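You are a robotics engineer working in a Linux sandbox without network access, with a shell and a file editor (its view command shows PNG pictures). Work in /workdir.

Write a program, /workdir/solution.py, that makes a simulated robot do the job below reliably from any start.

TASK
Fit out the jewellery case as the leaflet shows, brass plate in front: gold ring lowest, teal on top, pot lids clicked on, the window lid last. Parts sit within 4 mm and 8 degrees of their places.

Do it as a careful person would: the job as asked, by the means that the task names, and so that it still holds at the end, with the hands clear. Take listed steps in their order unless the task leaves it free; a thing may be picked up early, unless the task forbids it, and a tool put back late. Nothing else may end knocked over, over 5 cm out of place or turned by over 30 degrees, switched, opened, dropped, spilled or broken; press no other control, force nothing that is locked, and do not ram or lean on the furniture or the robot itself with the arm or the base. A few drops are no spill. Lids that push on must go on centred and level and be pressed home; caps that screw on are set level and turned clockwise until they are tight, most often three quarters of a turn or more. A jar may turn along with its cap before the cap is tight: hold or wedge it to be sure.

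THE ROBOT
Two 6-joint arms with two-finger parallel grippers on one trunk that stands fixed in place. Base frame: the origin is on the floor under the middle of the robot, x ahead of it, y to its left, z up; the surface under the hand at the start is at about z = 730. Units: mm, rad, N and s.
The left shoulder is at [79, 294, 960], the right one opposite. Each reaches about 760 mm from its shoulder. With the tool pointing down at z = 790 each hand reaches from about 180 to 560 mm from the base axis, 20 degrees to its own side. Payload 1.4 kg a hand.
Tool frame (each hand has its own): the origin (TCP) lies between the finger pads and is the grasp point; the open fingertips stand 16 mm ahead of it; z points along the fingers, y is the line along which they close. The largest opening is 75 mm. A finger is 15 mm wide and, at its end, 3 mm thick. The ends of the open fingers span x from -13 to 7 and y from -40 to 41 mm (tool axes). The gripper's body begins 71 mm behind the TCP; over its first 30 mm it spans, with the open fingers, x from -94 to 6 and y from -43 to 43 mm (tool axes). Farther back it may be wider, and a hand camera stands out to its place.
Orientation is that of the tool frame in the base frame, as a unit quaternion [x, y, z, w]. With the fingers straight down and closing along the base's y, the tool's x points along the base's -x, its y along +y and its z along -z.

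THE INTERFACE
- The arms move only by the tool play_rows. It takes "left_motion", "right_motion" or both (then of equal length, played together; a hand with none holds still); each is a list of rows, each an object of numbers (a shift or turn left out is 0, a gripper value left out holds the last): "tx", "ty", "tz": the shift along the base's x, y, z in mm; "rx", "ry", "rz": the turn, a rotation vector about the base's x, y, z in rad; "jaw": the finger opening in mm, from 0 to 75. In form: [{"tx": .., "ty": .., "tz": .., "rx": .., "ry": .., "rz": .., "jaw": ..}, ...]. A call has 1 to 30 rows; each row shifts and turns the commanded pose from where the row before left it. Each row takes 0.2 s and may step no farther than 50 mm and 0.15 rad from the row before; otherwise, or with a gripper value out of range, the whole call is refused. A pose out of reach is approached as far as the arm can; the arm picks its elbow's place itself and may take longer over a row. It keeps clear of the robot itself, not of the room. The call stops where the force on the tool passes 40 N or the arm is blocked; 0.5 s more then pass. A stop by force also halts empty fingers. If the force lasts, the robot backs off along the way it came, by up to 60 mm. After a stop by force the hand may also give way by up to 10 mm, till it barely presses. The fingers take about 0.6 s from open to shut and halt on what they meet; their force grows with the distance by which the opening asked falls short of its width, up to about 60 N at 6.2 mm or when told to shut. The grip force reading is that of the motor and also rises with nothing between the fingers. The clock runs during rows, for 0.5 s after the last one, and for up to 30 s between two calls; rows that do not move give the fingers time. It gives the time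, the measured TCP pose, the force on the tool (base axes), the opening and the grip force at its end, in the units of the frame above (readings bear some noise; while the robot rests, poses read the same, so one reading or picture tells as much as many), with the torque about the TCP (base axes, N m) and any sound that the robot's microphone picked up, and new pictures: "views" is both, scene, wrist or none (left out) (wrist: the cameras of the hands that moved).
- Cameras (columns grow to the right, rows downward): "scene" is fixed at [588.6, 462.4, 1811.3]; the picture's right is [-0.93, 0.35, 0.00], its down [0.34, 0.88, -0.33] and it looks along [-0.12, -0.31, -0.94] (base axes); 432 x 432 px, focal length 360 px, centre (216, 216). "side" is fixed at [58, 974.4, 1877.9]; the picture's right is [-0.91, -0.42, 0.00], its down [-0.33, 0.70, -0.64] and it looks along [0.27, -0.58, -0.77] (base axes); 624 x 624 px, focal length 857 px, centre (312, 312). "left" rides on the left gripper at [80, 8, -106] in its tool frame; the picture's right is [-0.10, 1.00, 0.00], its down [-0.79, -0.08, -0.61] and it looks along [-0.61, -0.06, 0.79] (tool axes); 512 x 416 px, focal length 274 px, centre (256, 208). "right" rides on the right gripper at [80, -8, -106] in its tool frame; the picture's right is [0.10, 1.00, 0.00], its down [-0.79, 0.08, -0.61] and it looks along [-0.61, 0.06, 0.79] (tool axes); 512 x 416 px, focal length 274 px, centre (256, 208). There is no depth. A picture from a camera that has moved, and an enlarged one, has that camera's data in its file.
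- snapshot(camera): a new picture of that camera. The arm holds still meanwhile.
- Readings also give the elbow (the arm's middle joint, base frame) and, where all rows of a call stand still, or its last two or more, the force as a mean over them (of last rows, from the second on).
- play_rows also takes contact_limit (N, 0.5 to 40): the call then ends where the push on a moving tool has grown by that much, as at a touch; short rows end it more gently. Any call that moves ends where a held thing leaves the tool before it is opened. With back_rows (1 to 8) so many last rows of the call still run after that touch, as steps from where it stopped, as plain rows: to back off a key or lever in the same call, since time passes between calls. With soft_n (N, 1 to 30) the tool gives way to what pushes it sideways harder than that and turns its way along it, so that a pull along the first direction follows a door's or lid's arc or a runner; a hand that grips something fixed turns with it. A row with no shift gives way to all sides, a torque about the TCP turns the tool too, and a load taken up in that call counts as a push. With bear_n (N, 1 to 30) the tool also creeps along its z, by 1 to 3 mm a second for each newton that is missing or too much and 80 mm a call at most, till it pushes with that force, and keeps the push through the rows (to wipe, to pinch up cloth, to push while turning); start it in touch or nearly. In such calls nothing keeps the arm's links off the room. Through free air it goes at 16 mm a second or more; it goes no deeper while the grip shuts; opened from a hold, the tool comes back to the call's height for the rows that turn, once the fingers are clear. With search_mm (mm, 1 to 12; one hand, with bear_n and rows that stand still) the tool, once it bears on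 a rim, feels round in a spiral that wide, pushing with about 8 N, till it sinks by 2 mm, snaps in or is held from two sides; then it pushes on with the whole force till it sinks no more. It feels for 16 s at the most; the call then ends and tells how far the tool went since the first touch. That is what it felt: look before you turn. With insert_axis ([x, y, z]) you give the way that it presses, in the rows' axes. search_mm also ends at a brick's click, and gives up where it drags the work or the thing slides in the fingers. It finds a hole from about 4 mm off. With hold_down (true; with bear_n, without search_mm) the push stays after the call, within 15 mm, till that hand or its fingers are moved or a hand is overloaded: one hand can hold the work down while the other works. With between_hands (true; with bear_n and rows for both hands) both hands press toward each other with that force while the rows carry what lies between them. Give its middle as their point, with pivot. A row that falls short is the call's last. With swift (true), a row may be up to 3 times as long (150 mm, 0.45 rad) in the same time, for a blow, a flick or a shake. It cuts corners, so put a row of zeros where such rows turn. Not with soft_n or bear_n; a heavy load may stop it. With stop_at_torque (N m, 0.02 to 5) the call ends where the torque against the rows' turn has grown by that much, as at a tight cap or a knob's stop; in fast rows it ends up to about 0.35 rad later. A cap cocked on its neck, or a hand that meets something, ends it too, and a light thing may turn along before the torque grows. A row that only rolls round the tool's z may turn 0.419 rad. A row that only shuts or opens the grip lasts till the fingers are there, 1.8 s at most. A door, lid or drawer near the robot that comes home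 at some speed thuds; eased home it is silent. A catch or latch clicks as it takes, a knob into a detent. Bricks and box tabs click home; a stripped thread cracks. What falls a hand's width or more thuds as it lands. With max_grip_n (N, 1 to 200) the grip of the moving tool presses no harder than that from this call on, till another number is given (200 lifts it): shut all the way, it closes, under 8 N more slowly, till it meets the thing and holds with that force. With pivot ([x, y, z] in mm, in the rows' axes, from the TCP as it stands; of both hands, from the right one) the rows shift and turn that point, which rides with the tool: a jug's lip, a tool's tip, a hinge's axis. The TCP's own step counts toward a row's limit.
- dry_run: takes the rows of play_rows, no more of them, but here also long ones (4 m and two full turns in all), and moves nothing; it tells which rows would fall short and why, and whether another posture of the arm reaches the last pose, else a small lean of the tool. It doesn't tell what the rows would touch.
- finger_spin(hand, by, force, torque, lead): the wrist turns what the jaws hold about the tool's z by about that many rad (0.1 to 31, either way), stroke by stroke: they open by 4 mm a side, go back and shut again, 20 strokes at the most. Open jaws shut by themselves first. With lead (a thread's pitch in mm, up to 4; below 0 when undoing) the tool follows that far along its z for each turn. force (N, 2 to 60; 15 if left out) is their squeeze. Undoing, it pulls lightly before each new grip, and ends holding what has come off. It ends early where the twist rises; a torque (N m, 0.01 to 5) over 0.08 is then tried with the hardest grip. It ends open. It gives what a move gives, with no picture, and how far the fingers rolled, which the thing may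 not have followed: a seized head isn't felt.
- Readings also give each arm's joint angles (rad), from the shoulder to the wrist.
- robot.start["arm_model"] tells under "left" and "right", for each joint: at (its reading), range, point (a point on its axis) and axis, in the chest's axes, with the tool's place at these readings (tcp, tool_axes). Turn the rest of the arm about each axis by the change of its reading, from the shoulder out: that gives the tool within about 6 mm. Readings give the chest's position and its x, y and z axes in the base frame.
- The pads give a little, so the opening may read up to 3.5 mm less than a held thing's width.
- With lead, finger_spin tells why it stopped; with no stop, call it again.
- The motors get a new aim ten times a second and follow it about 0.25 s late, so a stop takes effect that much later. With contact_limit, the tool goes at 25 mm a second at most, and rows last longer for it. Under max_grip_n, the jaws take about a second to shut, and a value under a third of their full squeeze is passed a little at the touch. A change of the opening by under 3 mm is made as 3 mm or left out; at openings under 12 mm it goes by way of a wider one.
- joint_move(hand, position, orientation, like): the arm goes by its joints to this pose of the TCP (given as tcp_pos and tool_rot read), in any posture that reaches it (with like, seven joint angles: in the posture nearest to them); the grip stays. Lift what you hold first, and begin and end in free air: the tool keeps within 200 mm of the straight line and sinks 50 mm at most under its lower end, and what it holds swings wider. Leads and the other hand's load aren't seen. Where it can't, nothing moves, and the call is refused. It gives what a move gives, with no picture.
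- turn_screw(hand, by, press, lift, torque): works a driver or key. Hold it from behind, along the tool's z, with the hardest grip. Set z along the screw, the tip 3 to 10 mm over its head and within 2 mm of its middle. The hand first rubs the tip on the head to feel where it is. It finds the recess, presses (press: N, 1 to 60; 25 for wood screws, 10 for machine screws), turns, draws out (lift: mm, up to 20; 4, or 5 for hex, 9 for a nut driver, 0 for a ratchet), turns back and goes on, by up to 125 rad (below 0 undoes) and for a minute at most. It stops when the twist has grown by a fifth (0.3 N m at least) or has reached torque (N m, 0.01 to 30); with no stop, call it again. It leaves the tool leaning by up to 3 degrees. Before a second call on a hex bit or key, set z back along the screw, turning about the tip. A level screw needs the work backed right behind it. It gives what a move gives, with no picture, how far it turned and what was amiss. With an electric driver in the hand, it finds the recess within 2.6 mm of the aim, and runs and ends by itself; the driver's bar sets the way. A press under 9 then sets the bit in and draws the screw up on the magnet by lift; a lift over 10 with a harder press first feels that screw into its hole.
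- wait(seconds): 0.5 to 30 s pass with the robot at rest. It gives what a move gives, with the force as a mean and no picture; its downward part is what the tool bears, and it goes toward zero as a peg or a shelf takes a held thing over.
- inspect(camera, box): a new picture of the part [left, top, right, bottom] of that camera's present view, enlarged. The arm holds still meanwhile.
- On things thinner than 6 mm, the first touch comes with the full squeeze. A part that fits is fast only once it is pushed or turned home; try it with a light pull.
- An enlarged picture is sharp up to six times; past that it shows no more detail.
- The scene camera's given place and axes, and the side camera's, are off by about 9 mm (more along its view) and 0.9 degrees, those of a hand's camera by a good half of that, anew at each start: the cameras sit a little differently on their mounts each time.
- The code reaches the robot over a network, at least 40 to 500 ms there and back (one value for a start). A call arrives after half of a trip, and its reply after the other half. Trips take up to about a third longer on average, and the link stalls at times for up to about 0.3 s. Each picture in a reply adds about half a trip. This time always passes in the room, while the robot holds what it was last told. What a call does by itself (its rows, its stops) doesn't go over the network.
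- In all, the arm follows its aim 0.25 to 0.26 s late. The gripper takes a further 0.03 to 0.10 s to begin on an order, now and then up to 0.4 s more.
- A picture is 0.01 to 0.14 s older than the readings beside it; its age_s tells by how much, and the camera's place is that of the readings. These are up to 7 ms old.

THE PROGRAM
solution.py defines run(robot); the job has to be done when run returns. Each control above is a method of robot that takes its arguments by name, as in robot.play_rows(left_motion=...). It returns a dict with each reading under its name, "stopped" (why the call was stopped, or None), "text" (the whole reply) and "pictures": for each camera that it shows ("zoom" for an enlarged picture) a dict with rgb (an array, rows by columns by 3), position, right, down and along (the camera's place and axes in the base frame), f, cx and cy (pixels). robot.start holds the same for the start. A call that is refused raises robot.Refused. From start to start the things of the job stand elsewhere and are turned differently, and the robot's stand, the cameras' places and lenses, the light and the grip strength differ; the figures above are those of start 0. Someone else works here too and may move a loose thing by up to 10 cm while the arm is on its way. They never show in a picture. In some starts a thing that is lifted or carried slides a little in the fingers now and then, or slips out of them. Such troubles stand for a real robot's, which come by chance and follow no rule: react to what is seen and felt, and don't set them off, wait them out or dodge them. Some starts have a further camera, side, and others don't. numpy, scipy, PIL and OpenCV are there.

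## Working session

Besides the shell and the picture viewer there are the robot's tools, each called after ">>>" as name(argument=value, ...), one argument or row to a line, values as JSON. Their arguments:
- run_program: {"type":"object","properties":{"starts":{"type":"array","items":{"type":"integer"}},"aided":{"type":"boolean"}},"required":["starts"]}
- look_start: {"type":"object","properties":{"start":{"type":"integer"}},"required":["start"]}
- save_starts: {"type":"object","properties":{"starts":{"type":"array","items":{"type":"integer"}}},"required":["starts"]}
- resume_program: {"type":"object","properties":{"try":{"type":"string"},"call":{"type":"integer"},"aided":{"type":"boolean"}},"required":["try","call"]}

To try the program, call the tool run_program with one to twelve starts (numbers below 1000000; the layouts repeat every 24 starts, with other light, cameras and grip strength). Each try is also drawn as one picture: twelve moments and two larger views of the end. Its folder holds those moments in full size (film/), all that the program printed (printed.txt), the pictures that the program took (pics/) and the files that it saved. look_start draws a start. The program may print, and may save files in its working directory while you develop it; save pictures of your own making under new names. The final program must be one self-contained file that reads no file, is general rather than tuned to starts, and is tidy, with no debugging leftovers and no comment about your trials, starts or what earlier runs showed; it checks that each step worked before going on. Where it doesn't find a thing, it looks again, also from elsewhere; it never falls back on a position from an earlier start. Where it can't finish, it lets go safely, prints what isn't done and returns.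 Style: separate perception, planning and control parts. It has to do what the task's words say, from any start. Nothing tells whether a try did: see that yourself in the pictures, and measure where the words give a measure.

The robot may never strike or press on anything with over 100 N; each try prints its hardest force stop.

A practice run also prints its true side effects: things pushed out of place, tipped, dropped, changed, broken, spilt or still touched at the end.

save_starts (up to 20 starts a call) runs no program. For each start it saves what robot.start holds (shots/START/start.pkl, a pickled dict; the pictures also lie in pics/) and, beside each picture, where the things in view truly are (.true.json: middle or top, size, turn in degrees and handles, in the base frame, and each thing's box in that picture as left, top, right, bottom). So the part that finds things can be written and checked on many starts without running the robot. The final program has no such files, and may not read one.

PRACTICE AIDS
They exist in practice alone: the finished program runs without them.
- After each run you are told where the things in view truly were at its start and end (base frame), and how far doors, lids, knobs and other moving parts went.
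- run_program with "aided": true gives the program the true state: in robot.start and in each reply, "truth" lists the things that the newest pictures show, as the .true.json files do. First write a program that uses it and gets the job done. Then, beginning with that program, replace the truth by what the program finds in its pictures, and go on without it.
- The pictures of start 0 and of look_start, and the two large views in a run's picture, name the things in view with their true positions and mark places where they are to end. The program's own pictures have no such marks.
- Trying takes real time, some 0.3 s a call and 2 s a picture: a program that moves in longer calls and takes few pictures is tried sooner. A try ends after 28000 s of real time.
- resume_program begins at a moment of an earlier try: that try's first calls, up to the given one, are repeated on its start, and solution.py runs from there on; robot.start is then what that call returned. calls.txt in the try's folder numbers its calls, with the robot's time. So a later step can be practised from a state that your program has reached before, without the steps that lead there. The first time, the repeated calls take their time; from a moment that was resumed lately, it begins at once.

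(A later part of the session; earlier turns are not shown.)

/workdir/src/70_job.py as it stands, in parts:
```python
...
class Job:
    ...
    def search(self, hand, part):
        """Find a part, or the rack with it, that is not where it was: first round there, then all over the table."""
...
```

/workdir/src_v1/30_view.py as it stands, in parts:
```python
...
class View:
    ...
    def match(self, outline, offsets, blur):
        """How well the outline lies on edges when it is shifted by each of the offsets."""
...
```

>>> run_program(
  starts=[48,51,53,55,57,58,62,67],
)

```text
start 48: the program ran to its end; ended at 3264 s after 1694 calls; force stops 0; side effects: none; picture: runs/032_start48/film.png
truly, at the start (base frame, mm): walnut jewellery case middle [539.0, 170.0, 764.0], turned -89.0 degrees; long divider middle [425.0, 448.0, 758.0], turned -89.0 degrees; short divider middle [385.0, 447.0, 758.0], turned -89.0 degrees; short divider middle [345.0, 447.0, 758.0], turned -89.0 degrees; pink ring roll middle [424.0, -281.0, 754.0], turned 137.0 degrees; pink ring roll middle [612.0, -25.0, 754.0], turned 148.0 degrees; pink ring roll middle [592.0, -152.0, 754.0], turned -84.0 degrees; blue watch pillow middle [335.0, -99.0, 754.0], turned -171.0 degrees; black ring post middle [336.0, 305.0, 758.0], turned -35.0 degrees; gold band ring middle [388.0, 141.0, 740.0], turned 149.0 degrees; silver band ring middle [381.0, 67.0, 740.0], turned -89.0 degrees; teal band ring middle [392.0, 197.0, 740.0], turned 89.0 degrees; white earring pot middle [499.0, -106.0, 752.0], turned -89.0 degrees; red earring pot middle [513.0, -181.0, 752.0], turned 179.0 degrees; green earring pot middle [498.0, -21.0, 752.0], turned -89.0 degrees;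 window lid middle [560.0, 450.0, 755.0], turned -89.0 degrees
truly, at the end (base frame, mm): walnut jewellery case middle [542.0, 163.0, 764.0], turned -91.0 degrees; long divider middle [543.0, 163.0, 759.0], turned 89.0 degrees; short divider middle [543.0, 125.0, 759.0], turned 179.0 degrees; short divider middle [544.0, 201.0, 759.0], turned 179.0 degrees; pink ring roll middle [585.0, 260.0, 760.0], turned 92.0 degrees; pink ring roll middle [584.0, 239.0, 760.0], turned 92.0 degrees; pink ring roll middle [584.0, 216.0, 760.0], turned -87.0 degrees; blue watch pillow middle [581.0, 87.0, 760.0], turned 89.0 degrees; black ring post middle [582.0, 163.0, 764.0], turned -52.0 degrees; gold band ring middle [581.0, 164.0, 754.0], turned 161.0 degrees; silver band ring middle [582.0, 163.0, 763.0], turned -76.0 degrees; teal band ring middle [584.0, 164.0, 772.0], turned 71.0 degrees; white earring pot middle [504.0, 240.0, 758.0], turned -21.0 degrees; red earring pot middle [504.0, 163.0, 758.0], turned -107.0 degrees; green earring pot middle [503.0, 88.0, 758.0], turned -158.0 degrees; window lid middle [542.0, 163.0, 805.0], turned -91.0 degrees

start 51: the program ran to its end; ended at 1167 s after 687 calls; force stops 0; side effects: case roll3 is still touched; picture: runs/032_start51/film.png
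truly, at the start (base frame, mm): walnut jewellery case middle [494.0, 68.0, 764.0], turned -89.0 degrees; long divider middle [379.0, 345.0, 758.0], turned -89.0 degrees; short divider middle [339.0, 345.0, 758.0], turned -89.0 degrees; short divider middle [299.0, 344.0, 758.0], turned -89.0 degrees; pink ring roll middle [583.0, -282.0, 754.0], turned 144.0 degrees; pink ring roll middle [522.0, -352.0, 754.0], turned -10.0 degrees; pink ring roll middle [375.0, -380.0, 754.0], turned 94.0 degrees; blue watch pillow middle [268.0, -199.0, 752.0], turned 107.0 degrees; black ring post middle [280.0, 204.0, 758.0], turned -164.0 degrees; gold band ring middle [336.0, 24.0, 740.0], turned -89.0 degrees; silver band ring middle [337.0, -36.0, 740.0], turned -89.0 degrees; teal band ring middle [335.0, 84.0, 740.0], turned -89.0 degrees; white earring pot middle [456.0, -208.0, 752.0], turned -89.0 degrees; red earring pot middle [458.0, -293.0, 752.0], turned -89.0 degrees; green earring pot middle [454.0, -123.0, 752.0], turned -89.0 degrees; window lid middle [514.0, 348.0, 755.0], turned -89.0 degrees
truly, at the end (base frame, mm): walnut jewellery case middle [495.0, 68.0, 764.0], turned -89.0 degrees; long divider middle [496.0, 69.0, 759.0], turned 91.0 degrees; short divider middle [497.0, 31.0, 759.0], turned -179.0 degrees; short divider middle [495.0, 107.0, 759.0], turned -179.0 degrees; pink ring roll middle [583.0, -282.0, 754.0], turned 144.0 degrees; pink ring roll middle [522.0, -352.0, 754.0], turned -10.0 degrees; pink ring roll middle [532.0, 172.0, 801.0], turned 92.0 degrees; blue watch pillow middle [536.0, -8.0, 760.0], turned 93.0 degrees; black ring post middle [535.0, 70.0, 764.0], turned -135.0 degrees; gold band ring middle [336.0, 24.0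, 740.0], turned -89.0 degrees; silver band ring middle [337.0, -36.0, 740.0], turned -89.0 degrees; teal band ring middle [335.0, 84.0, 740.0], turned -89.0 degrees; white earring pot middle [456.0, -208.0, 752.0], turned -89.0 degrees; red earring pot middle [458.0, -293.0, 752.0], turned -89.0 degrees; green earring pot middle [454.0, -123.0, 752.0], turned -89.0 degrees; window lid middle [514.0, 348.0, 755.0], turned -89.0 degrees
dev stop

start 53: the program ran to its end; ended at 2964 s after 1507 calls; force stops 1, the hardest at 40 N; side effects: none; picture: runs/032_start53/film.png
truly, at the start (base frame, mm): walnut jewellery case middle [594.0, 130.0, 764.0], turned -90.0 degrees; long divider middle [485.0, 410.0, 758.0], turned -90.0 degrees; short divider middle [445.0, 410.0, 758.0], turned -90.0 degrees; short divider middle [405.0, 410.0, 758.0], turned -90.0 degrees; pink ring roll middle [763.0, -172.0, 748.0], turned -175.0 degrees; pink ring roll middle [436.0, -313.0, 754.0], turned -80.0 degrees; pink ring roll middle [670.0, -205.0, 754.0], turned -8.0 degrees; blue watch pillow middle [704.0, -330.0, 753.0], turned 124.0 degrees; black ring post middle [376.0, 159.0, 758.0], turned -2.0 degrees; gold band ring middle [435.0, 90.0, 740.0], turned -90.0 degrees; silver band ring middle [435.0, 30.0, 740.0], turned -90.0 degrees; teal band ring middle [452.0, 169.0, 740.0], turned -122.0 degrees; white earring pot middle [550.0, -145.0, 752.0], turned -90.0 degrees; red earring pot middle [552.0, -211.0, 752.0], turned -71.0 degrees; green earring pot middle [558.0, -73.0, 752.0], turned -162.0 degrees; window lid middle [620.0, 410.0, 755.0], turned -90.0 degrees
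truly, at the end (base frame, mm): walnut jewellery case middle [595.0, 127.0, 764.0], turned -90.0 degrees; long divider middle [596.0, 127.0, 759.0], turned 90.0 degrees; short divider middle [596.0, 89.0, 759.0], turned 180.0 degrees; short divider middle [596.0, 165.0, 759.0], turned 180.0 degrees; pink ring roll middle [635.0, 204.0, 760.0], turned -90.0 degrees; pink ring roll middle [636.0, 227.0, 760.0], turned -88.0 degrees; pink ring roll middle [637.0, 180.0, 760.0], turned 93.0 degrees; blue watch pillow middle [634.0, 50.0, 760.0], turned 89.0 degrees; black ring post middle [635.0, 128.0, 764.0], turned -1.0 degrees; gold band ring middle [634.0, 128.0, 754.0], turned -60.0 degrees; silver band ring middle [636.0, 128.0, 763.0], turned -61.0 degrees; teal band ring middle [636.0, 128.0, 772.0], turned -91.0 degrees; white earring pot middle [556.0, 203.0, 758.0], turned -72.0 degrees; red earring pot middle [557.0, 127.0, 758.0], turned -42.0 degrees; green earring pot middle [557.0, 51.0, 758.0], turned -137.0 degrees; window lid middle [596.0, 127.0, 805.0], turned -90.0 degrees

start 55: the program ran to its end; ended at 2790 s after 1412 calls; force stops 0; side effects: case pot coral is still touched; case lid coral is still touched; picture: runs/032_start55/film.png
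truly, at the start (base frame, mm): walnut jewellery case middle [438.0, 168.0, 764.0], turned -91.0 degrees; long divider middle [334.0, 449.0, 758.0], turned -91.0 degrees; short divider middle [294.0, 450.0, 758.0], turned -91.0 degrees; short divider middle [254.0, 451.0, 758.0], turned -91.0 degrees; pink ring roll middle [479.0, -115.0, 754.0], turned 179.0 degrees; pink ring roll middle [518.0, -94.0, 754.0], turned -4.0 degrees; pink ring roll middle [311.0, -278.0, 754.0], turned 86.0 degrees; blue watch pillow middle [539.0, -258.0, 754.0], turned -15.0 degrees; black ring post middle [238.0, 267.0, 758.0], turned -155.0 degrees; gold band ring middle [260.0, 138.0, 740.0], turned 4.0 degrees; silver band ring middle [277.0, 70.0, 740.0], turned -91.0 degrees; teal band ring middle [279.0, 190.0, 740.0], turned -91.0 degrees; white earring pot middle [390.0, -107.0, 752.0], turned -91.0 degrees; red earring pot middle [379.0, -176.0, 752.0], turned 55.0 degrees; green earring pot middle [382.0, -1.0, 752.0], turned -119.0 degrees; window lid middle [469.0, 447.0, 755.0], turned -91.0 degrees
truly, at the end (base frame, mm): walnut jewellery case middle [438.0, 167.0, 764.0], turned -91.0 degrees; long divider middle [439.0, 167.0, 759.0], turned 89.0 degrees; short divider middle [439.0, 129.0, 759.0], turned 179.0 degrees; short divider middle [440.0, 205.0, 759.0], turned 179.0 degrees; pink ring roll middle [481.0, 219.0, 760.0], turned -88.0 degrees; pink ring roll middle [481.0, 243.0, 760.0], turned -88.0 degrees; pink ring roll middle [483.0, 266.0, 760.0], turned 89.0 degrees; blue watch pillow middle [478.0, 94.0, 760.0], turned 88.0 degrees; black ring post middle [479.0, 167.0, 764.0], turned -79.0 degrees; gold band ring middle [477.0, 168.0, 754.0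], turned -24.0 degrees; silver band ring middle [477.0, 167.0, 763.0], turned -45.0 degrees; teal band ring middle [478.0, 168.0, 772.0], turned -62.0 degrees; white earring pot middle [402.0, 244.0, 758.0], turned 130.0 degrees; red earring pot middle [403.0, 165.0, 766.0], turned 67.0 degrees; green earring pot middle [398.0, 91.0, 758.0], turned -56.0 degrees; window lid middle [469.0, 447.0, 755.0], turned -91.0 degrees
dev stop

start 57: the program ran to its end; ended at 1353 s after 794 calls; force stops 0; side effects: case roll1 is still touched; picture: runs/032_start57/film.png
truly, at the start (base frame, mm): walnut jewellery case middle [394.0, 130.0, 764.0], turned -90.0 degrees; long divider middle [285.0, 410.0, 758.0], turned -90.0 degrees; short divider middle [245.0, 410.0, 758.0], turned -90.0 degrees; short divider middle [205.0, 410.0, 758.0], turned -90.0 degrees; pink ring roll middle [531.0, -310.0, 752.0], turned 55.0 degrees; pink ring roll middle [531.0, -243.0, 752.0], turned -81.0 degrees; pink ring roll middle [450.0, -160.0, 754.0], turned -85.0 degrees; blue watch pillow middle [440.0, -291.0, 754.0], turned 50.0 degrees; black ring post middle [209.0, 252.0, 758.0], turned 171.0 degrees; gold band ring middle [235.0, 90.0, 740.0], turned -90.0 degrees; silver band ring middle [235.0, 30.0, 740.0], turned -90.0 degrees; teal band ring middle [235.0, 150.0, 740.0], turned -90.0 degrees; white earring pot middle [363.0, -135.0, 752.0], turned 21.0 degrees; red earring pot middle [350.0, -230.0, 752.0], turned -90.0 degrees; green earring pot middle [350.0, -60.0, 752.0], turned -90.0 degrees; window lid middle [420.0, 410.0, 755.0], turned -90.0 degrees
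truly, at the end (base frame, mm): walnut jewellery case middle [394.0, 129.0, 764.0], turned -90.0 degrees; long divider middle [395.0, 128.0, 759.0], turned 90.0 degrees; short divider middle [395.0, 91.0, 759.0], turned 180.0 degrees; short divider middle [395.0, 167.0, 759.0], turned 180.0 degrees; pink ring roll middle [448.0, -70.0, 830.0], turned 89.0 degrees; pink ring roll middle [532.0, -244.0, 752.0], turned -81.0 degrees; pink ring roll middle [436.0, 227.0, 760.0], turned -91.0 degrees; blue watch pillow middle [434.0, 54.0, 760.0], turned 89.0 degrees; black ring post middle [435.0, 129.0, 764.0], turned -155.0 degrees; gold band ring middle [235.0, 90.0, 740.0], turned -90.0 degrees; silver band ring middle [235.0, 30.0, 740.0], turned -90.0 degrees; teal band ring middle [235.0, 150.0, 740.0], turned -90.0 degrees; white earring pot middle [363.0, -135.0, 752.0], turned 21.0 degrees; red earring pot middle [350.0, -230.0, 752.0], turned -90.0 degrees; green earring pot middle [350.0, -60.0, 752.0], turned -90.0 degrees; window lid middle [420.0, 410.0, 755.0], turned -90.0 degrees
dev stop

start 58: the program ran to its end; ended at 1280 s after 729 calls; force stops 0; side effects: case roll2 is still touched; case short2 is still touched; picture: runs/032_start58/film.png
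truly, at the start (base frame, mm): walnut jewellery case middle [547.0, 97.0, 764.0], turned -91.0 degrees; long divider middle [440.0, 378.0, 758.0], turned -91.0 degrees; short divider middle [400.0, 379.0, 758.0], turned -91.0 degrees; short divider middle [360.0, 379.0, 758.0], turned -91.0 degrees; pink ring roll middle [332.0, -199.0, 754.0], turned -78.0 degrees; pink ring roll middle [419.0, -327.0, 754.0], turned 128.0 degrees; pink ring roll middle [358.0, -69.0, 754.0], turned 176.0 degrees; blue watch pillow middle [684.0, -238.0, 752.0], turned 9.0 degrees; black ring post middle [344.0, 178.0, 758.0], turned 52.0 degrees; gold band ring middle [387.0, 59.0, 740.0], turned -91.0 degrees; silver band ring middle [387.0, -1.0, 740.0], turned -91.0 degrees; teal band ring middle [388.0, 119.0, 740.0], turned -91.0 degrees; white earring pot middle [485.0, -159.0, 752.0], turned 1.0 degrees; red earring pot middle [499.0, -262.0, 752.0], turned -91.0 degrees; green earring pot middle [501.0, -92.0, 752.0], turned -91.0 degrees; window lid middle [575.0, 377.0, 755.0], turned -91.0 degrees
truly, at the end (base frame, mm): walnut jewellery case middle [550.0, 98.0, 764.0], turned -91.0 degrees; long divider middle [551.0, 98.0, 759.0], turned 89.0 degrees; short divider middle [550.0, 60.0, 759.0], turned 179.0 degrees; short divider middle [551.0, 136.0, 759.0], turned 179.0 degrees; pink ring roll middle [594.0, 194.0, 760.0], turned -92.0 degrees; pink ring roll middle [592.0, 151.0, 771.0], turned 90.0 degrees; pink ring roll middle [358.0, -69.0, 754.0], turned 176.0 degrees; blue watch pillow middle [685.0, -238.0, 752.0], turned 9.0 degrees; black ring post middle [591.0, 98.0, 764.0], turned 50.0 degrees; gold band ring middle [387.0, 59.0, 740.0], turned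 -91.0 degrees; silver band ring middle [387.0, -1.0, 740.0], turned -91.0 degrees; teal band ring middle [388.0, 119.0, 740.0], turned -91.0 degrees; white earring pot middle [485.0, -159.0, 752.0], turned 1.0 degrees; red earring pot middle [499.0, -262.0, 752.0], turned -91.0 degrees; green earring pot middle [501.0, -92.0, 752.0], turned -91.0 degrees; window lid middle [576.0, 377.0, 755.0], turned -91.0 degrees
dev stop

start 62: the program ran to its end; ended at 1441 s after 838 calls; force stops 0; side effects: case roll2 is still touched; picture: runs/032_start62/film.png
truly, at the start (base frame, mm): walnut jewellery case middle [494.0, 130.0, 764.0], turned -90.0 degrees; long divider middle [385.0, 410.0, 758.0], turned -90.0 degrees; short divider middle [345.0, 410.0, 758.0], turned -90.0 degrees; short divider middle [305.0, 410.0, 758.0], turned -90.0 degrees; pink ring roll middle [671.0, -145.0, 748.0], turned 31.0 degrees; pink ring roll middle [549.0, -86.0, 754.0], turned 89.0 degrees; pink ring roll middle [309.0, -312.0, 754.0], turned -72.0 degrees; blue watch pillow middle [565.0, -307.0, 754.0], turned -178.0 degrees; black ring post middle [316.0, 278.0, 758.0], turned 104.0 degrees; gold band ring middle [335.0, 90.0, 740.0], turned -90.0 degrees; silver band ring middle [351.0, 23.0, 740.0], turned 161.0 degrees; teal band ring middle [335.0, 150.0, 740.0], turned -90.0 degrees; white earring pot middle [450.0, -145.0, 752.0], turned -90.0 degrees; red earring pot middle [450.0, -230.0, 752.0], turned -90.0 degrees; green earring pot middle [450.0, -60.0, 752.0], turned -90.0 degrees; window lid middle [520.0, 410.0, 755.0], turned -90.0 degrees
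truly, at the end (base frame, mm): walnut jewellery case middle [498.0, 130.0, 764.0], turned -91.0 degrees; long divider middle [499.0, 130.0, 759.0], turned 89.0 degrees; short divider middle [498.0, 92.0, 759.0], turned 179.0 degrees; short divider middle [499.0, 167.0, 759.0], turned 179.0 degrees; pink ring roll middle [671.0, -145.0, 748.0], turned 31.0 degrees; pink ring roll middle [232.0, 555.0, 982.0], turned 142.0 degrees; pink ring roll middle [539.0, 228.0, 760.0], turned -90.0 degrees; blue watch pillow middle [539.0, 55.0, 760.0], turned -91.0 degrees; black ring post middle [538.0, 130.0, 764.0], turned 89.0 degrees; gold band ring middle [336.0, 90.0, 740.0], turned -90.0 degrees; silver band ring middle [352.0, 23.0, 740.0], turned 161.0 degrees; teal band ring middle [336.0, 150.0, 740.0], turned -90.0 degrees; white earring pot middle [451.0, -145.0, 752.0], turned -90.0 degrees; red earring pot middle [450.0, -230.0, 752.0], turned -90.0 degrees; green earring pot middle [451.0, -60.0, 752.0], turned -90.0 degrees; window lid middle [521.0, 410.0, 755.0], turned -90.0 degrees
dev stop

start 67: the program ran to its end; ended at 41 s after 8 calls; force stops 0; side effects: none; picture: runs/032_start67/film.png
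truly, at the start (base frame, mm): walnut jewellery case middle [604.0, 118.0, 764.0], turned -90.0 degrees; long divider middle [497.0, 399.0, 758.0], turned -90.0 degrees; short divider middle [457.0, 399.0, 758.0], turned -90.0 degrees; short divider middle [417.0, 399.0, 758.0], turned -90.0 degrees; pink ring roll middle [671.0, -116.0, 754.0], turned -68.0 degrees; pink ring roll middle [519.0, -323.0, 754.0], turned -68.0 degrees; pink ring roll middle [731.0, -192.0, 753.0], turned -41.0 degrees; blue watch pillow middle [629.0, -280.0, 754.0], turned -54.0 degrees; black ring post middle [393.0, 269.0, 758.0], turned -160.0 degrees; gold band ring middle [444.0, 79.0, 740.0], turned -90.0 degrees; silver band ring middle [444.0, 19.0, 740.0], turned -90.0 degrees; teal band ring middle [432.0, 136.0, 740.0], turned 93.0 degrees; white earring pot middle [542.0, -139.0, 752.0], turned 50.0 degrees; red earring pot middle [557.0, -242.0, 752.0], turned -90.0 degrees; green earring pot middle [541.0, -54.0, 752.0], turned -68.0 degrees; window lid middle [632.0, 398.0, 755.0], turned -90.0 degrees
truly, at the end (base frame, mm): walnut jewellery case middle [604.0, 118.0, 764.0], turned -90.0 degrees; long divider middle [497.0, 399.0, 758.0], turned -90.0 degrees; short divider middle [457.0, 399.0, 758.0], turned -90.0 degrees; short divider middle [417.0, 399.0, 758.0], turned -90.0 degrees; pink ring roll middle [671.0, -116.0, 754.0], turned -68.0 degrees; pink ring roll middle [519.0, -323.0, 754.0], turned -68.0 degrees; pink ring roll middle [731.0, -192.0, 753.0], turned -41.0 degrees; blue watch pillow middle [629.0, -280.0, 754.0], turned -54.0 degrees; black ring post middle [393.0, 269.0, 758.0], turned -160.0 degrees; gold band ring middle [444.0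, 79.0, 740.0], turned -90.0 degrees; silver band ring middle [444.0, 19.0, 740.0], turned -90.0 degrees; teal band ring middle [432.0, 136.0, 740.0], turned 93.0 degrees; white earring pot middle [542.0, -139.0, 752.0], turned 50.0 degrees; red earring pot middle [557.0, -242.0, 752.0], turned -90.0 degrees; green earring pot middle [541.0, -54.0, 752.0], turned -68.0 degrees; window lid middle [632.0, 398.0, 755.0], turned -90.0 degrees
GIVE UP the case was not found
```

```bash
cd /workdir; cat > dev/ov.py <<'E'
"""ov.py RUNPREFIX : per part calls, gate tries, troubles"""
import sys,glob,re,collections
for d in sorted(glob.glob(f'/workdir/runs/{sys.argv[1]}*')):
    L=open(d+'/out.txt').read().split('\n');out=[];cur=None;tr=collections.Counter()
    def flush(c):
        if cur: out.append('%s:%d%s%s'%(cur['n'],c-cur['c'],'p%d'%cur['p'] if cur['p']>1 else '','('+','.join('%s*%d'%kv for kv in cur['g'].items())+')' if cur['g'] else '')+('T%d'%cur['t'] if cur['t'] else ''))
    for l in L:
        m=re.match(r'(\d+)\| (.*)',l)
        if not m: continue
        c=int(m[1]);t=m[2].strip()
        if t.startswith('==='):
            flush(c);n=re.match(r'=== \d+ (.*?)  sim',t)[1];cur=dict(n=''.join(w[:2] if i else w[:2] for i,w in enumerate(n.split())),c=c,g=collections.Counter(),t=0,p=0)
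        elif t.startswith('END'): flush(c);out.append('| '+t)
        elif cur and t.startswith('GATE'):
            m=re.search(r' (\d+) try (\d+)',t)
            if int(m[2]): cur['g'][m[1]]+=1
        elif cur and t.startswith('gap '): cur['p']+=1
        elif t.startswith('TROUBLE'):
            tr[t[8:70]]+=1
            if cur: cur['t']+=1
        elif t.startswith(('LOST','GIVE','CAP')): tr[t[:60]]+=1
        elif 'Traceback' in t: tr['CRASH']+=1
    print(d.split('/')[-1],' '.join(out));print('    ',dict(tr))
E
python3 dev/ov.py 032; cat runs/032_start67/out.txt | cut -c1-150
```

```text
032_start48 lodi:73 shdi:60 shdi:76(28*1) ripo:61 pi:48 riro:214p2(34*6,50*1)T1 riro:281p3(34*2,0*3)T1 riro:92p2 gori:38 siri:35 teri:32 grpo:108(3*3) repo:100p2(3*1) whpo:164(3*6) grpoli:77 repoli:71(6*1) whpoli:64 wili:71 | END sim 3264 real 5859 cpu 571
     {'the ring roll does not go in': 2}
032_start51 lodi:99 shdi:58 shdi:56 ripo:72(3*1) pi:45 riro:331p2(50*4,34*8)T3 | END sim 1166 real 2233 cpu 275
     {'the case is not where it was': 1, 'the ring roll does not go in': 2, 'CAP': 1}
032_start53 lodi:66 shdi:60 shdi:59 ripo:62 riro:202p2(34*6,50*1)T1 riro:177p2(34*1,0*1)T1 pi:74p2 riro:109p2(0*1) gori:36 siri:40 teri:51T1 grpo:73p2 repo:129p2(3*2) whpo:82p2 grpoli:65 repoli:55 whpoli:66 wili:73 | END sim 2964 real 5084 cpu 517
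     {'the ring roll does not go in': 2, 'the left arm stopped: stopped in row 3 (left hand): the force ': 1}
032_start55 lodi:57 shdi:67 shdi:56 ripo:59 riro:87p2 riro:239p2(34*6,50*1)T2 pi:72(0*2) riro:124p3T1 gori:30 siri:31 teri:33 grpo:40 repo:41 whpo:53 grpoli:66 repoli:331p2(6*7)T1 | END sim 2790 real 5301 cpu 903
     {'the ring roll is not under the hand': 2, 'the ring roll does not go in': 1, 'the red pot lid does not go in': 1, 'CAP': 1}
032_start57 lodi:93 shdi:55 shdi:86(28*1) ripo:83p2T1 pi:44 riro:76(50*1) riro:331(34*11)T2 | END sim 1352 real 2550 cpu 295
     {'the left arm fell short': 1, 'the ring roll does not go in': 2, 'CAP': 1}
032_start58 lodi:84 shdi:73(28*1) shdi:63 riro:108(50*3) ripo:43 riro:331p2(34*5,50*1)T4 | END sim 1280 real 2403 cpu 259
     {'the case is not where it was': 3, 'the ring roll does not go in': 1, 'CAP': 1}
032_start62 lodi:58 shdi:57 shdi:57 riro:180p2(34*6)T1 ripo:46 pi:80(0*3) riro:331(34*7)T5 | END sim 1441 real 2744 cpu 313
     {'the ring roll does not go in': 2, 'the case is not where it was': 4, 'CAP': 1}
032_start67 | END sim 41 real 59 cpu 10
     {'GIVE UP the case was not found': 1}
2|   sight left 81 26 564 [ 51.7 -33.7  -0.0]
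3|   sight left 87 66 92 [-138.9   91.7   12.3]
4|   sight left 81 90 40 [205.8 -13.5  -4.8]
5|   sight left 87 31 241 [-142.2    0.8    9.7]
6|   sight left 83 73 135 [ 33.6 -26.4  14.1]
6| GIVE UP the case was not found
8| END sim 41 real 59 cpu 10
```

```bash
cd /workdir && for s in 48 51 57 58 62; do echo "--- $s"; grep -E "GATE ring roll|plan ring roll|TROUBLE|examine ring roll" runs/032_start$s/out.txt | sed 's/ring roll//; s/  */ /g' | cut -c1-95 | awk '!/try [3-6]/' | head -24; done
```

```text
--- 48
347| plan R w21 o41 s37/38 halt(346,275)t0 c6.2
349| plan R w21 o41 s36/38 halt(346,275)t0 c6.1
370| plan L w21 o41 s15/20 h0 t13 c1.4
399| GATE 50 try 0 to 37.2: 35.8 35.8 [ 0.8 -0.5 35.8 -3.9 -22.8 3.9]
409| GATE 34 try 0 to 3.2: 31.2 31.2 [ 2.1 -1.0 31.2 10.0 -25.0 -1.8]
426| GATE 34 try 1 to 3.2: 31.4 31.4 [ 1.2 -2.3 31.4 -32.7 6.3 1.7]
443| GATE 34 try 2 to 3.2: 33.4 33.4 [ 1.6 -0.8 33.4 -2.0 8.7 -7.4]
501| TROUBLE the does not go in
522| GATE 50 try 0 to 37.2: 48.9 48.9 [ 2.6 -0.4 48.9 -3.9 3.1 7.9]
536| GATE 50 try 1 to 37.2: 36.6 36.6 [ 0.6 0.2 36.6 -6.1 -4.4 -5.9]
546| GATE 34 try 0 to 3.2: 2.1 2.1 [ -1.8 -0.4 2.1 -12.3 -29.6 -12.8]
555| GATE 0 try 0 to -1.0: 2.2 2.2 [ 0.1 0.7 2.2 1.8 -78.1 5.7]
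561| examine left 65 119 [ 1.8 -0.4 -1.4 0.4 -1.1 1.0]
561| plan R w21 o41 s37/38 halt(346,275)t0 c5.6
577| replan R w21 o0 s37/36 halt(346,275)t0 c5.3
590| plan L w21 o41 s15/17 h0 t8 c1.0
621| GATE 50 try 0 to 37.2: 34.9 34.9 [-10.4 2.5 34.9 8.5 -11.4 -2.6]
633| GATE 34 try 0 to 3.2: 31.8 31.8 [ -5.0 1.5 31.8 -25.5 88.7 7.1]
659| GATE 34 try 1 to 3.2: 7.2 7.2 [ 1.6 2.9 7.2 7.8 -40.1 -6.2]
681| GATE 34 try 2 to 3.2: 4.9 4.9 [ 2.6 3.9 4.9 8.1 4.3 5.4]
690| GATE 0 try 0 to -1.0: 4.4 4.4 [ 1.5 4.0 4.4 11.2 -0.5 -3.4]
705| GATE 0 try 1 to -1.0: 4.0 4.0 [ 0.0 4.0 4.0 7.6 -8.2 0.1]
717| GATE 0 try 2 to -1.0: 1.1 1.1 [ -1.7 5.2 1.1 2.9 -14.5 10.8]
723| examine left 64 124 [ 0.3 5.5 -0.7 0.1 -1.3 1.2]
--- 51
357| plan R w21 o41 s49/52 h0 t18 c4.4
386| GATE 50 try 0 to 37.2: 42.4 42.4 [ -4.0 -3.0 42.4 4.7 -91.2 -10.9]
401| GATE 50 try 1 to 37.2: 37.8 37.8 [ 0.5 0.2 37.8 -21.9 27.8 8.6]
416| TROUBLE the case is not where it was
438| GATE 50 try 0 to 37.2: 41.1 41.1 [-9.3 0.5 41.1 0.2 -3.5 16.8]
449| GATE 50 try 1 to 37.2: 46.2 46.2 [ 1.8 0.8 46.2 0.3 -6.1 0.4]
464| GATE 50 try 2 to 37.2: 53.3 53.3 [ 1.0 2.7 53.3 10.8 3.3 4.4]
478| TROUBLE the does not go in
491| plan L w21 o41 s8/15 h0 t13 c1.2
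521| GATE 50 try 0 to 37.2: 37.4 37.4 [-1.4 -0.2 37.4 0.1 -1.3 -1.2]
531| GATE 34 try 0 to 3.2: 30.7 30.7 [ 0.0 -1.3 30.7 1.4 2.7 -3.6]
547| GATE 34 try 1 to 3.2: 31.0 31.0 [ 2.2 -1.5 31.0 -10.6 1.6 -1.0]
557| GATE 34 try 2 to 3.2: 31.2 31.2 [ 2.6 -0.9 31.2 -2.3 -28.4 -0.6]
620| TROUBLE the does not go in
638| GATE 50 try 0 to 37.2: 37.6 37.6 [ 1.5 -0.6 37.6 8.2 -29.7 2.6]
648| GATE 34 try 0 to 3.2: 31.2 31.2 [ 0.0 -1.5 31.2 -12.1 -19.0 2.1]
666| GATE 34 try 1 to 3.2: 30.6 30.6 [ 0.3 -1.5 30.6 -4.8 14.4 -5.6]
680| GATE 34 try 2 to 3.2: 31.2 31.2 [ 2.6 -1.0 31.2 3.4 -33.4 1.2]
--- 57
265| TROUBLE the left arm fell short
388| plan R w21 o41 s37/41 h0 t18 c3.2
401| replan R w21 o41 s45/39 mis8 h0 t18 c3.0
418| GATE 50 try 0 to 37.2: 47.3 47.3 [ 1.1 0.8 47.3 9.6 7.9 -7.8]
437| GATE 50 try 1 to 37.2: 33.5 33.5 [-1.1 -1.3 33.5 3.7 -3.7 1.2]
452| GATE 34 try 0 to 3.2: 4.8 4.8 [ -1.5 -1.0 4.8 -20.6 12.4 5.0]
458| GATE 0 try 0 to -1.0: -0.5 -0.5 [ -3.3 0.1 -0.5 -19.8 17.2 -3.5]
464| examine right 70 127 [-0.4 -0.2 1.6 0.5 0.7 -0.8]
464| plan R w21 o41 s24/33 h0 t13 c1.8
494| GATE 50 try 0 to 37.2: 37.7 37.7 [ 0.4 -0.7 37.7 21.1 -7.7 0.5]
507| GATE 34 try 0 to 3.2: 19.3 19.3 [ 0.6 2.8 19.3 49.2 -28.7 6.0]
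526| GATE 34 try 1 to 3.2: 14.6 14.6 [ 1.9 4.1 14.6 1.1 12.6 2.9]
546| GATE 34 try 2 to 3.2: 19.4 19.4 [ 2.4 2.7 19.4 39.7 -33.1 2.2]
634| TROUBLE the does not go in
652| GATE 50 try 0 to 37.2: 33.1 33.1 [-2.0 -2.7 33.1 2.8 -7.5 4.4]
673| GATE 34 try 0 to 3.2: 13.4 13.4 [ 1.6 4.5 13.4 -4.7 0.3 -5.2]
698| GATE 34 try 1 to 3.2: 13.2 13.2 [ 2.5 4.6 13.2 -10.8 -0.3 -4.2]
719| GATE 34 try 2 to 3.2: 18.2 18.2 [ 2.0 3.6 18.2 55.9 -28.9 -4.3]
791| TROUBLE the does not go in
--- 58
248| plan L w21 o41 s20/20 mis14 h0 t13 c5.3
249| plan L w21 o41 s18/20 mis14 h0 t13 c5.0
264| replan L w21 o41 s20/31 mis10 h0 t18 c2.1
283| GATE 50 try 0 to 37.2: 46.3 46.3 [ 1.6 -0.0 46.3 -18.0 -87.2 -9.0]
297| GATE 50 try 1 to 37.2: 48.3 48.3 [ 0.2 -0.3 48.3 -6.7 -7.2 -7.6]
314| GATE 50 try 2 to 37.2: 46.0 46.0 [ 4.9 1.1 46.0 -2.5 -59.8 -18.2]
343| GATE 34 try 0 to 3.2: 1.4 1.4 [ -1.3 -1.2 1.4 12.9 -37.2 2.8]
348| GATE 0 try 0 to -1.0: 1.5 1.5 [ -0.8 -1.3 1.5 -13.7 -23.5 -15.7]
354| examine left 70 98 [ 2.5 -2.0 -3.6 -0.1 -0.8 -0.9]
356| examine left 49 272 [-0.2 -1.1 1.2 0.3 0.7 -1.0]
399| plan R w21 o41 s55/56 h0 t13 c4.3
401| plan R w21 o41 s53/56 h0 t13 c4.2
427| GATE 50 try 0 to 37.2: 33.5 33.5 [ -2.2 -2.5 33.5 -2.9 -12.1 -2.5]
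444| TROUBLE the case is not where it was
465| GATE 46 try 0 to 33.2: 32.5 32.5 [-0.3 -1.8 32.5 6.9 -2.0 6.2]
478| TROUBLE the case is not where it was
500| GATE 50 try 0 to 37.2: 34.3 34.3 [-2.3 0.3 34.3 23.3 -5.7 10.7]
514| TROUBLE the case is not where it was
540| GATE 50 try 0 to 37.2: 35.0 35.0 [ -2.7 -2.2 35.0 5.6 -21.5 3.0]
555| GATE 34 try 0 to 3.2: 17.9 17.9 [-1.9 4.2 17.9 12.0 -1.6 4.8]
572| GATE 34 try 1 to 3.2: 23.2 23.2 [ 0.1 1.4 23.2 -15.2 -9.2 9.4]
592| GATE 34 try 2 to 3.2: 15.1 15.1 [-0.9 4.3 15.1 6.6 -4.5 -8.8]
658| TROUBLE the does not go in
671| plan L w21 o41 s23/24 h0 t8 c1.3
--- 62
202| plan R w21 o41 s2/0 halt(308,-281)t0 c5.7
226| plan L w21 o41 s38/40 h0 t13 c2.5
229| plan L w21 o41 s36/40 h0 t13 c2.5
258| GATE 50 try 0 to 37.2: 37.2 37.2 [-0.7 -1.0 37.2 -0.5 1.8 0.3]
267| GATE 34 try 0 to 3.2: 33.1 33.1 [ 1.1 -0.8 33.1 3.2 -6.2 0.3]
281| GATE 34 try 1 to 3.2: 33.5 33.5 [ 0.6 -0.9 33.5 -14.3 8.6 -4.3]
295| GATE 34 try 2 to 3.2: 33.7 33.7 [ 0.9 -0.4 33.7 7.3 -15.2 5.3]
340| TROUBLE the does not go in
359| GATE 50 try 0 to 37.2: 36.5 36.5 [-1.6 -0.5 36.5 -1.8 -4.2 2.1]
370| GATE 34 try 0 to 3.2: 1.4 1.4 [ 2.9 -0.0 1.4 -18.6 1.8 -19.9]
376| GATE 0 try 0 to -1.0: -0.8 -0.8 [ 0.0 0.6 -0.8 19.7 6.2 -6.9]
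382| examine left 66 99 [-0.2 0.7 -2.2 1.1 -1.3 1.3]
508| plan L w21 o41 s48/51 h0 t8 c3.6
536| GATE 50 try 0 to 37.2: 38.3 38.3 [-2.1 0.9 38.3 -3.6 9.3 4.7]
544| GATE 34 try 0 to 3.2: 24.0 24.0 [-1.2 0.6 24.0 -3.9 6.8 5.9]
560| GATE 34 try 1 to 3.2: 9.4 9.4 [-2.3 0.7 9.4 3.5 21.3 7.5]
578| TROUBLE the case is not where it was
598| GATE 50 try 0 to 37.2: 36.2 36.2 [-1.2 -0.4 36.2 1.5 24.7 -4.6]
613| GATE 34 try 0 to 3.2: 9.5 9.5 [-1.7 2.0 9.5 -4.5 19.2 28.2]
634| GATE 34 try 1 to 3.2: 10.8 10.8 [-0.6 1.2 10.8 -7.6 8.1 19.6]
652| GATE 34 try 2 to 3.2: 11.2 11.2 [-1.7 1.7 11.2 -9.9 28.0 19.6]
724| TROUBLE the does not go in
728| replan L w21 o41 s52/56 h0 t8 c4.2
744| GATE 50 try 0 to 37.2: 36.7 36.7 [-0.8 -0.1 36.7 -4.8 -5.0 1.7]
```

```bash
cd /workdir && cat dev/ks.py; ls runs/032_start51/k | tr '\n' ' ' | grep -o "05[0-9]*" | tr '\n' ' '; python3 - <<'E'
import cv2,numpy as np
ims=[cv2.imread(f'/workdir/runs/{r}/k/{c:04d}.jpg') for r,c in (('032_start51',531),('032_start57',526),('032_start62',267))]
print([i.shape for i in ims])
cv2.imwrite('/workdir/tmp/m.png',np.vstack([i[:416,:1024] for i in ims]))
E
```

```text
"""ks.py RUN call...  -> tmp/m.png montage of kept overlays"""
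import sys,glob,cv2,numpy as np,os
run=glob.glob('/workdir/runs/'+sys.argv[1]+'*')[0];tiles=[]
for c in sys.argv[2:]:
    sel=None
    if ':' in c: c,sel=c.split(':')
    im=cv2.imread(f'{run}/k/{int(c):04d}.jpg');t=[im[y:y+416,x:x+512] for y in range(0,im.shape[0],416) for x in range(0,im.shape[1],512)]
    tiles+=t if sel is None else [t[int(sel)]]
cols=min(3,len(tiles)) if len(tiles)!=4 else 2
while len(tiles)%cols: tiles.append(tiles[0]*0)
cv2.imwrite('/workdir/tmp/m.png',np.vstack([np.hstack(tiles[i:i+cols]) for i in range(0,len(tiles),cols)]))
051 0507 0513 0521 0531 0536 0547 0550 0557 0561 0571 0577 0586 0591 [(416, 1024, 3), (416, 1024, 3), (416, 1024, 3)]
```

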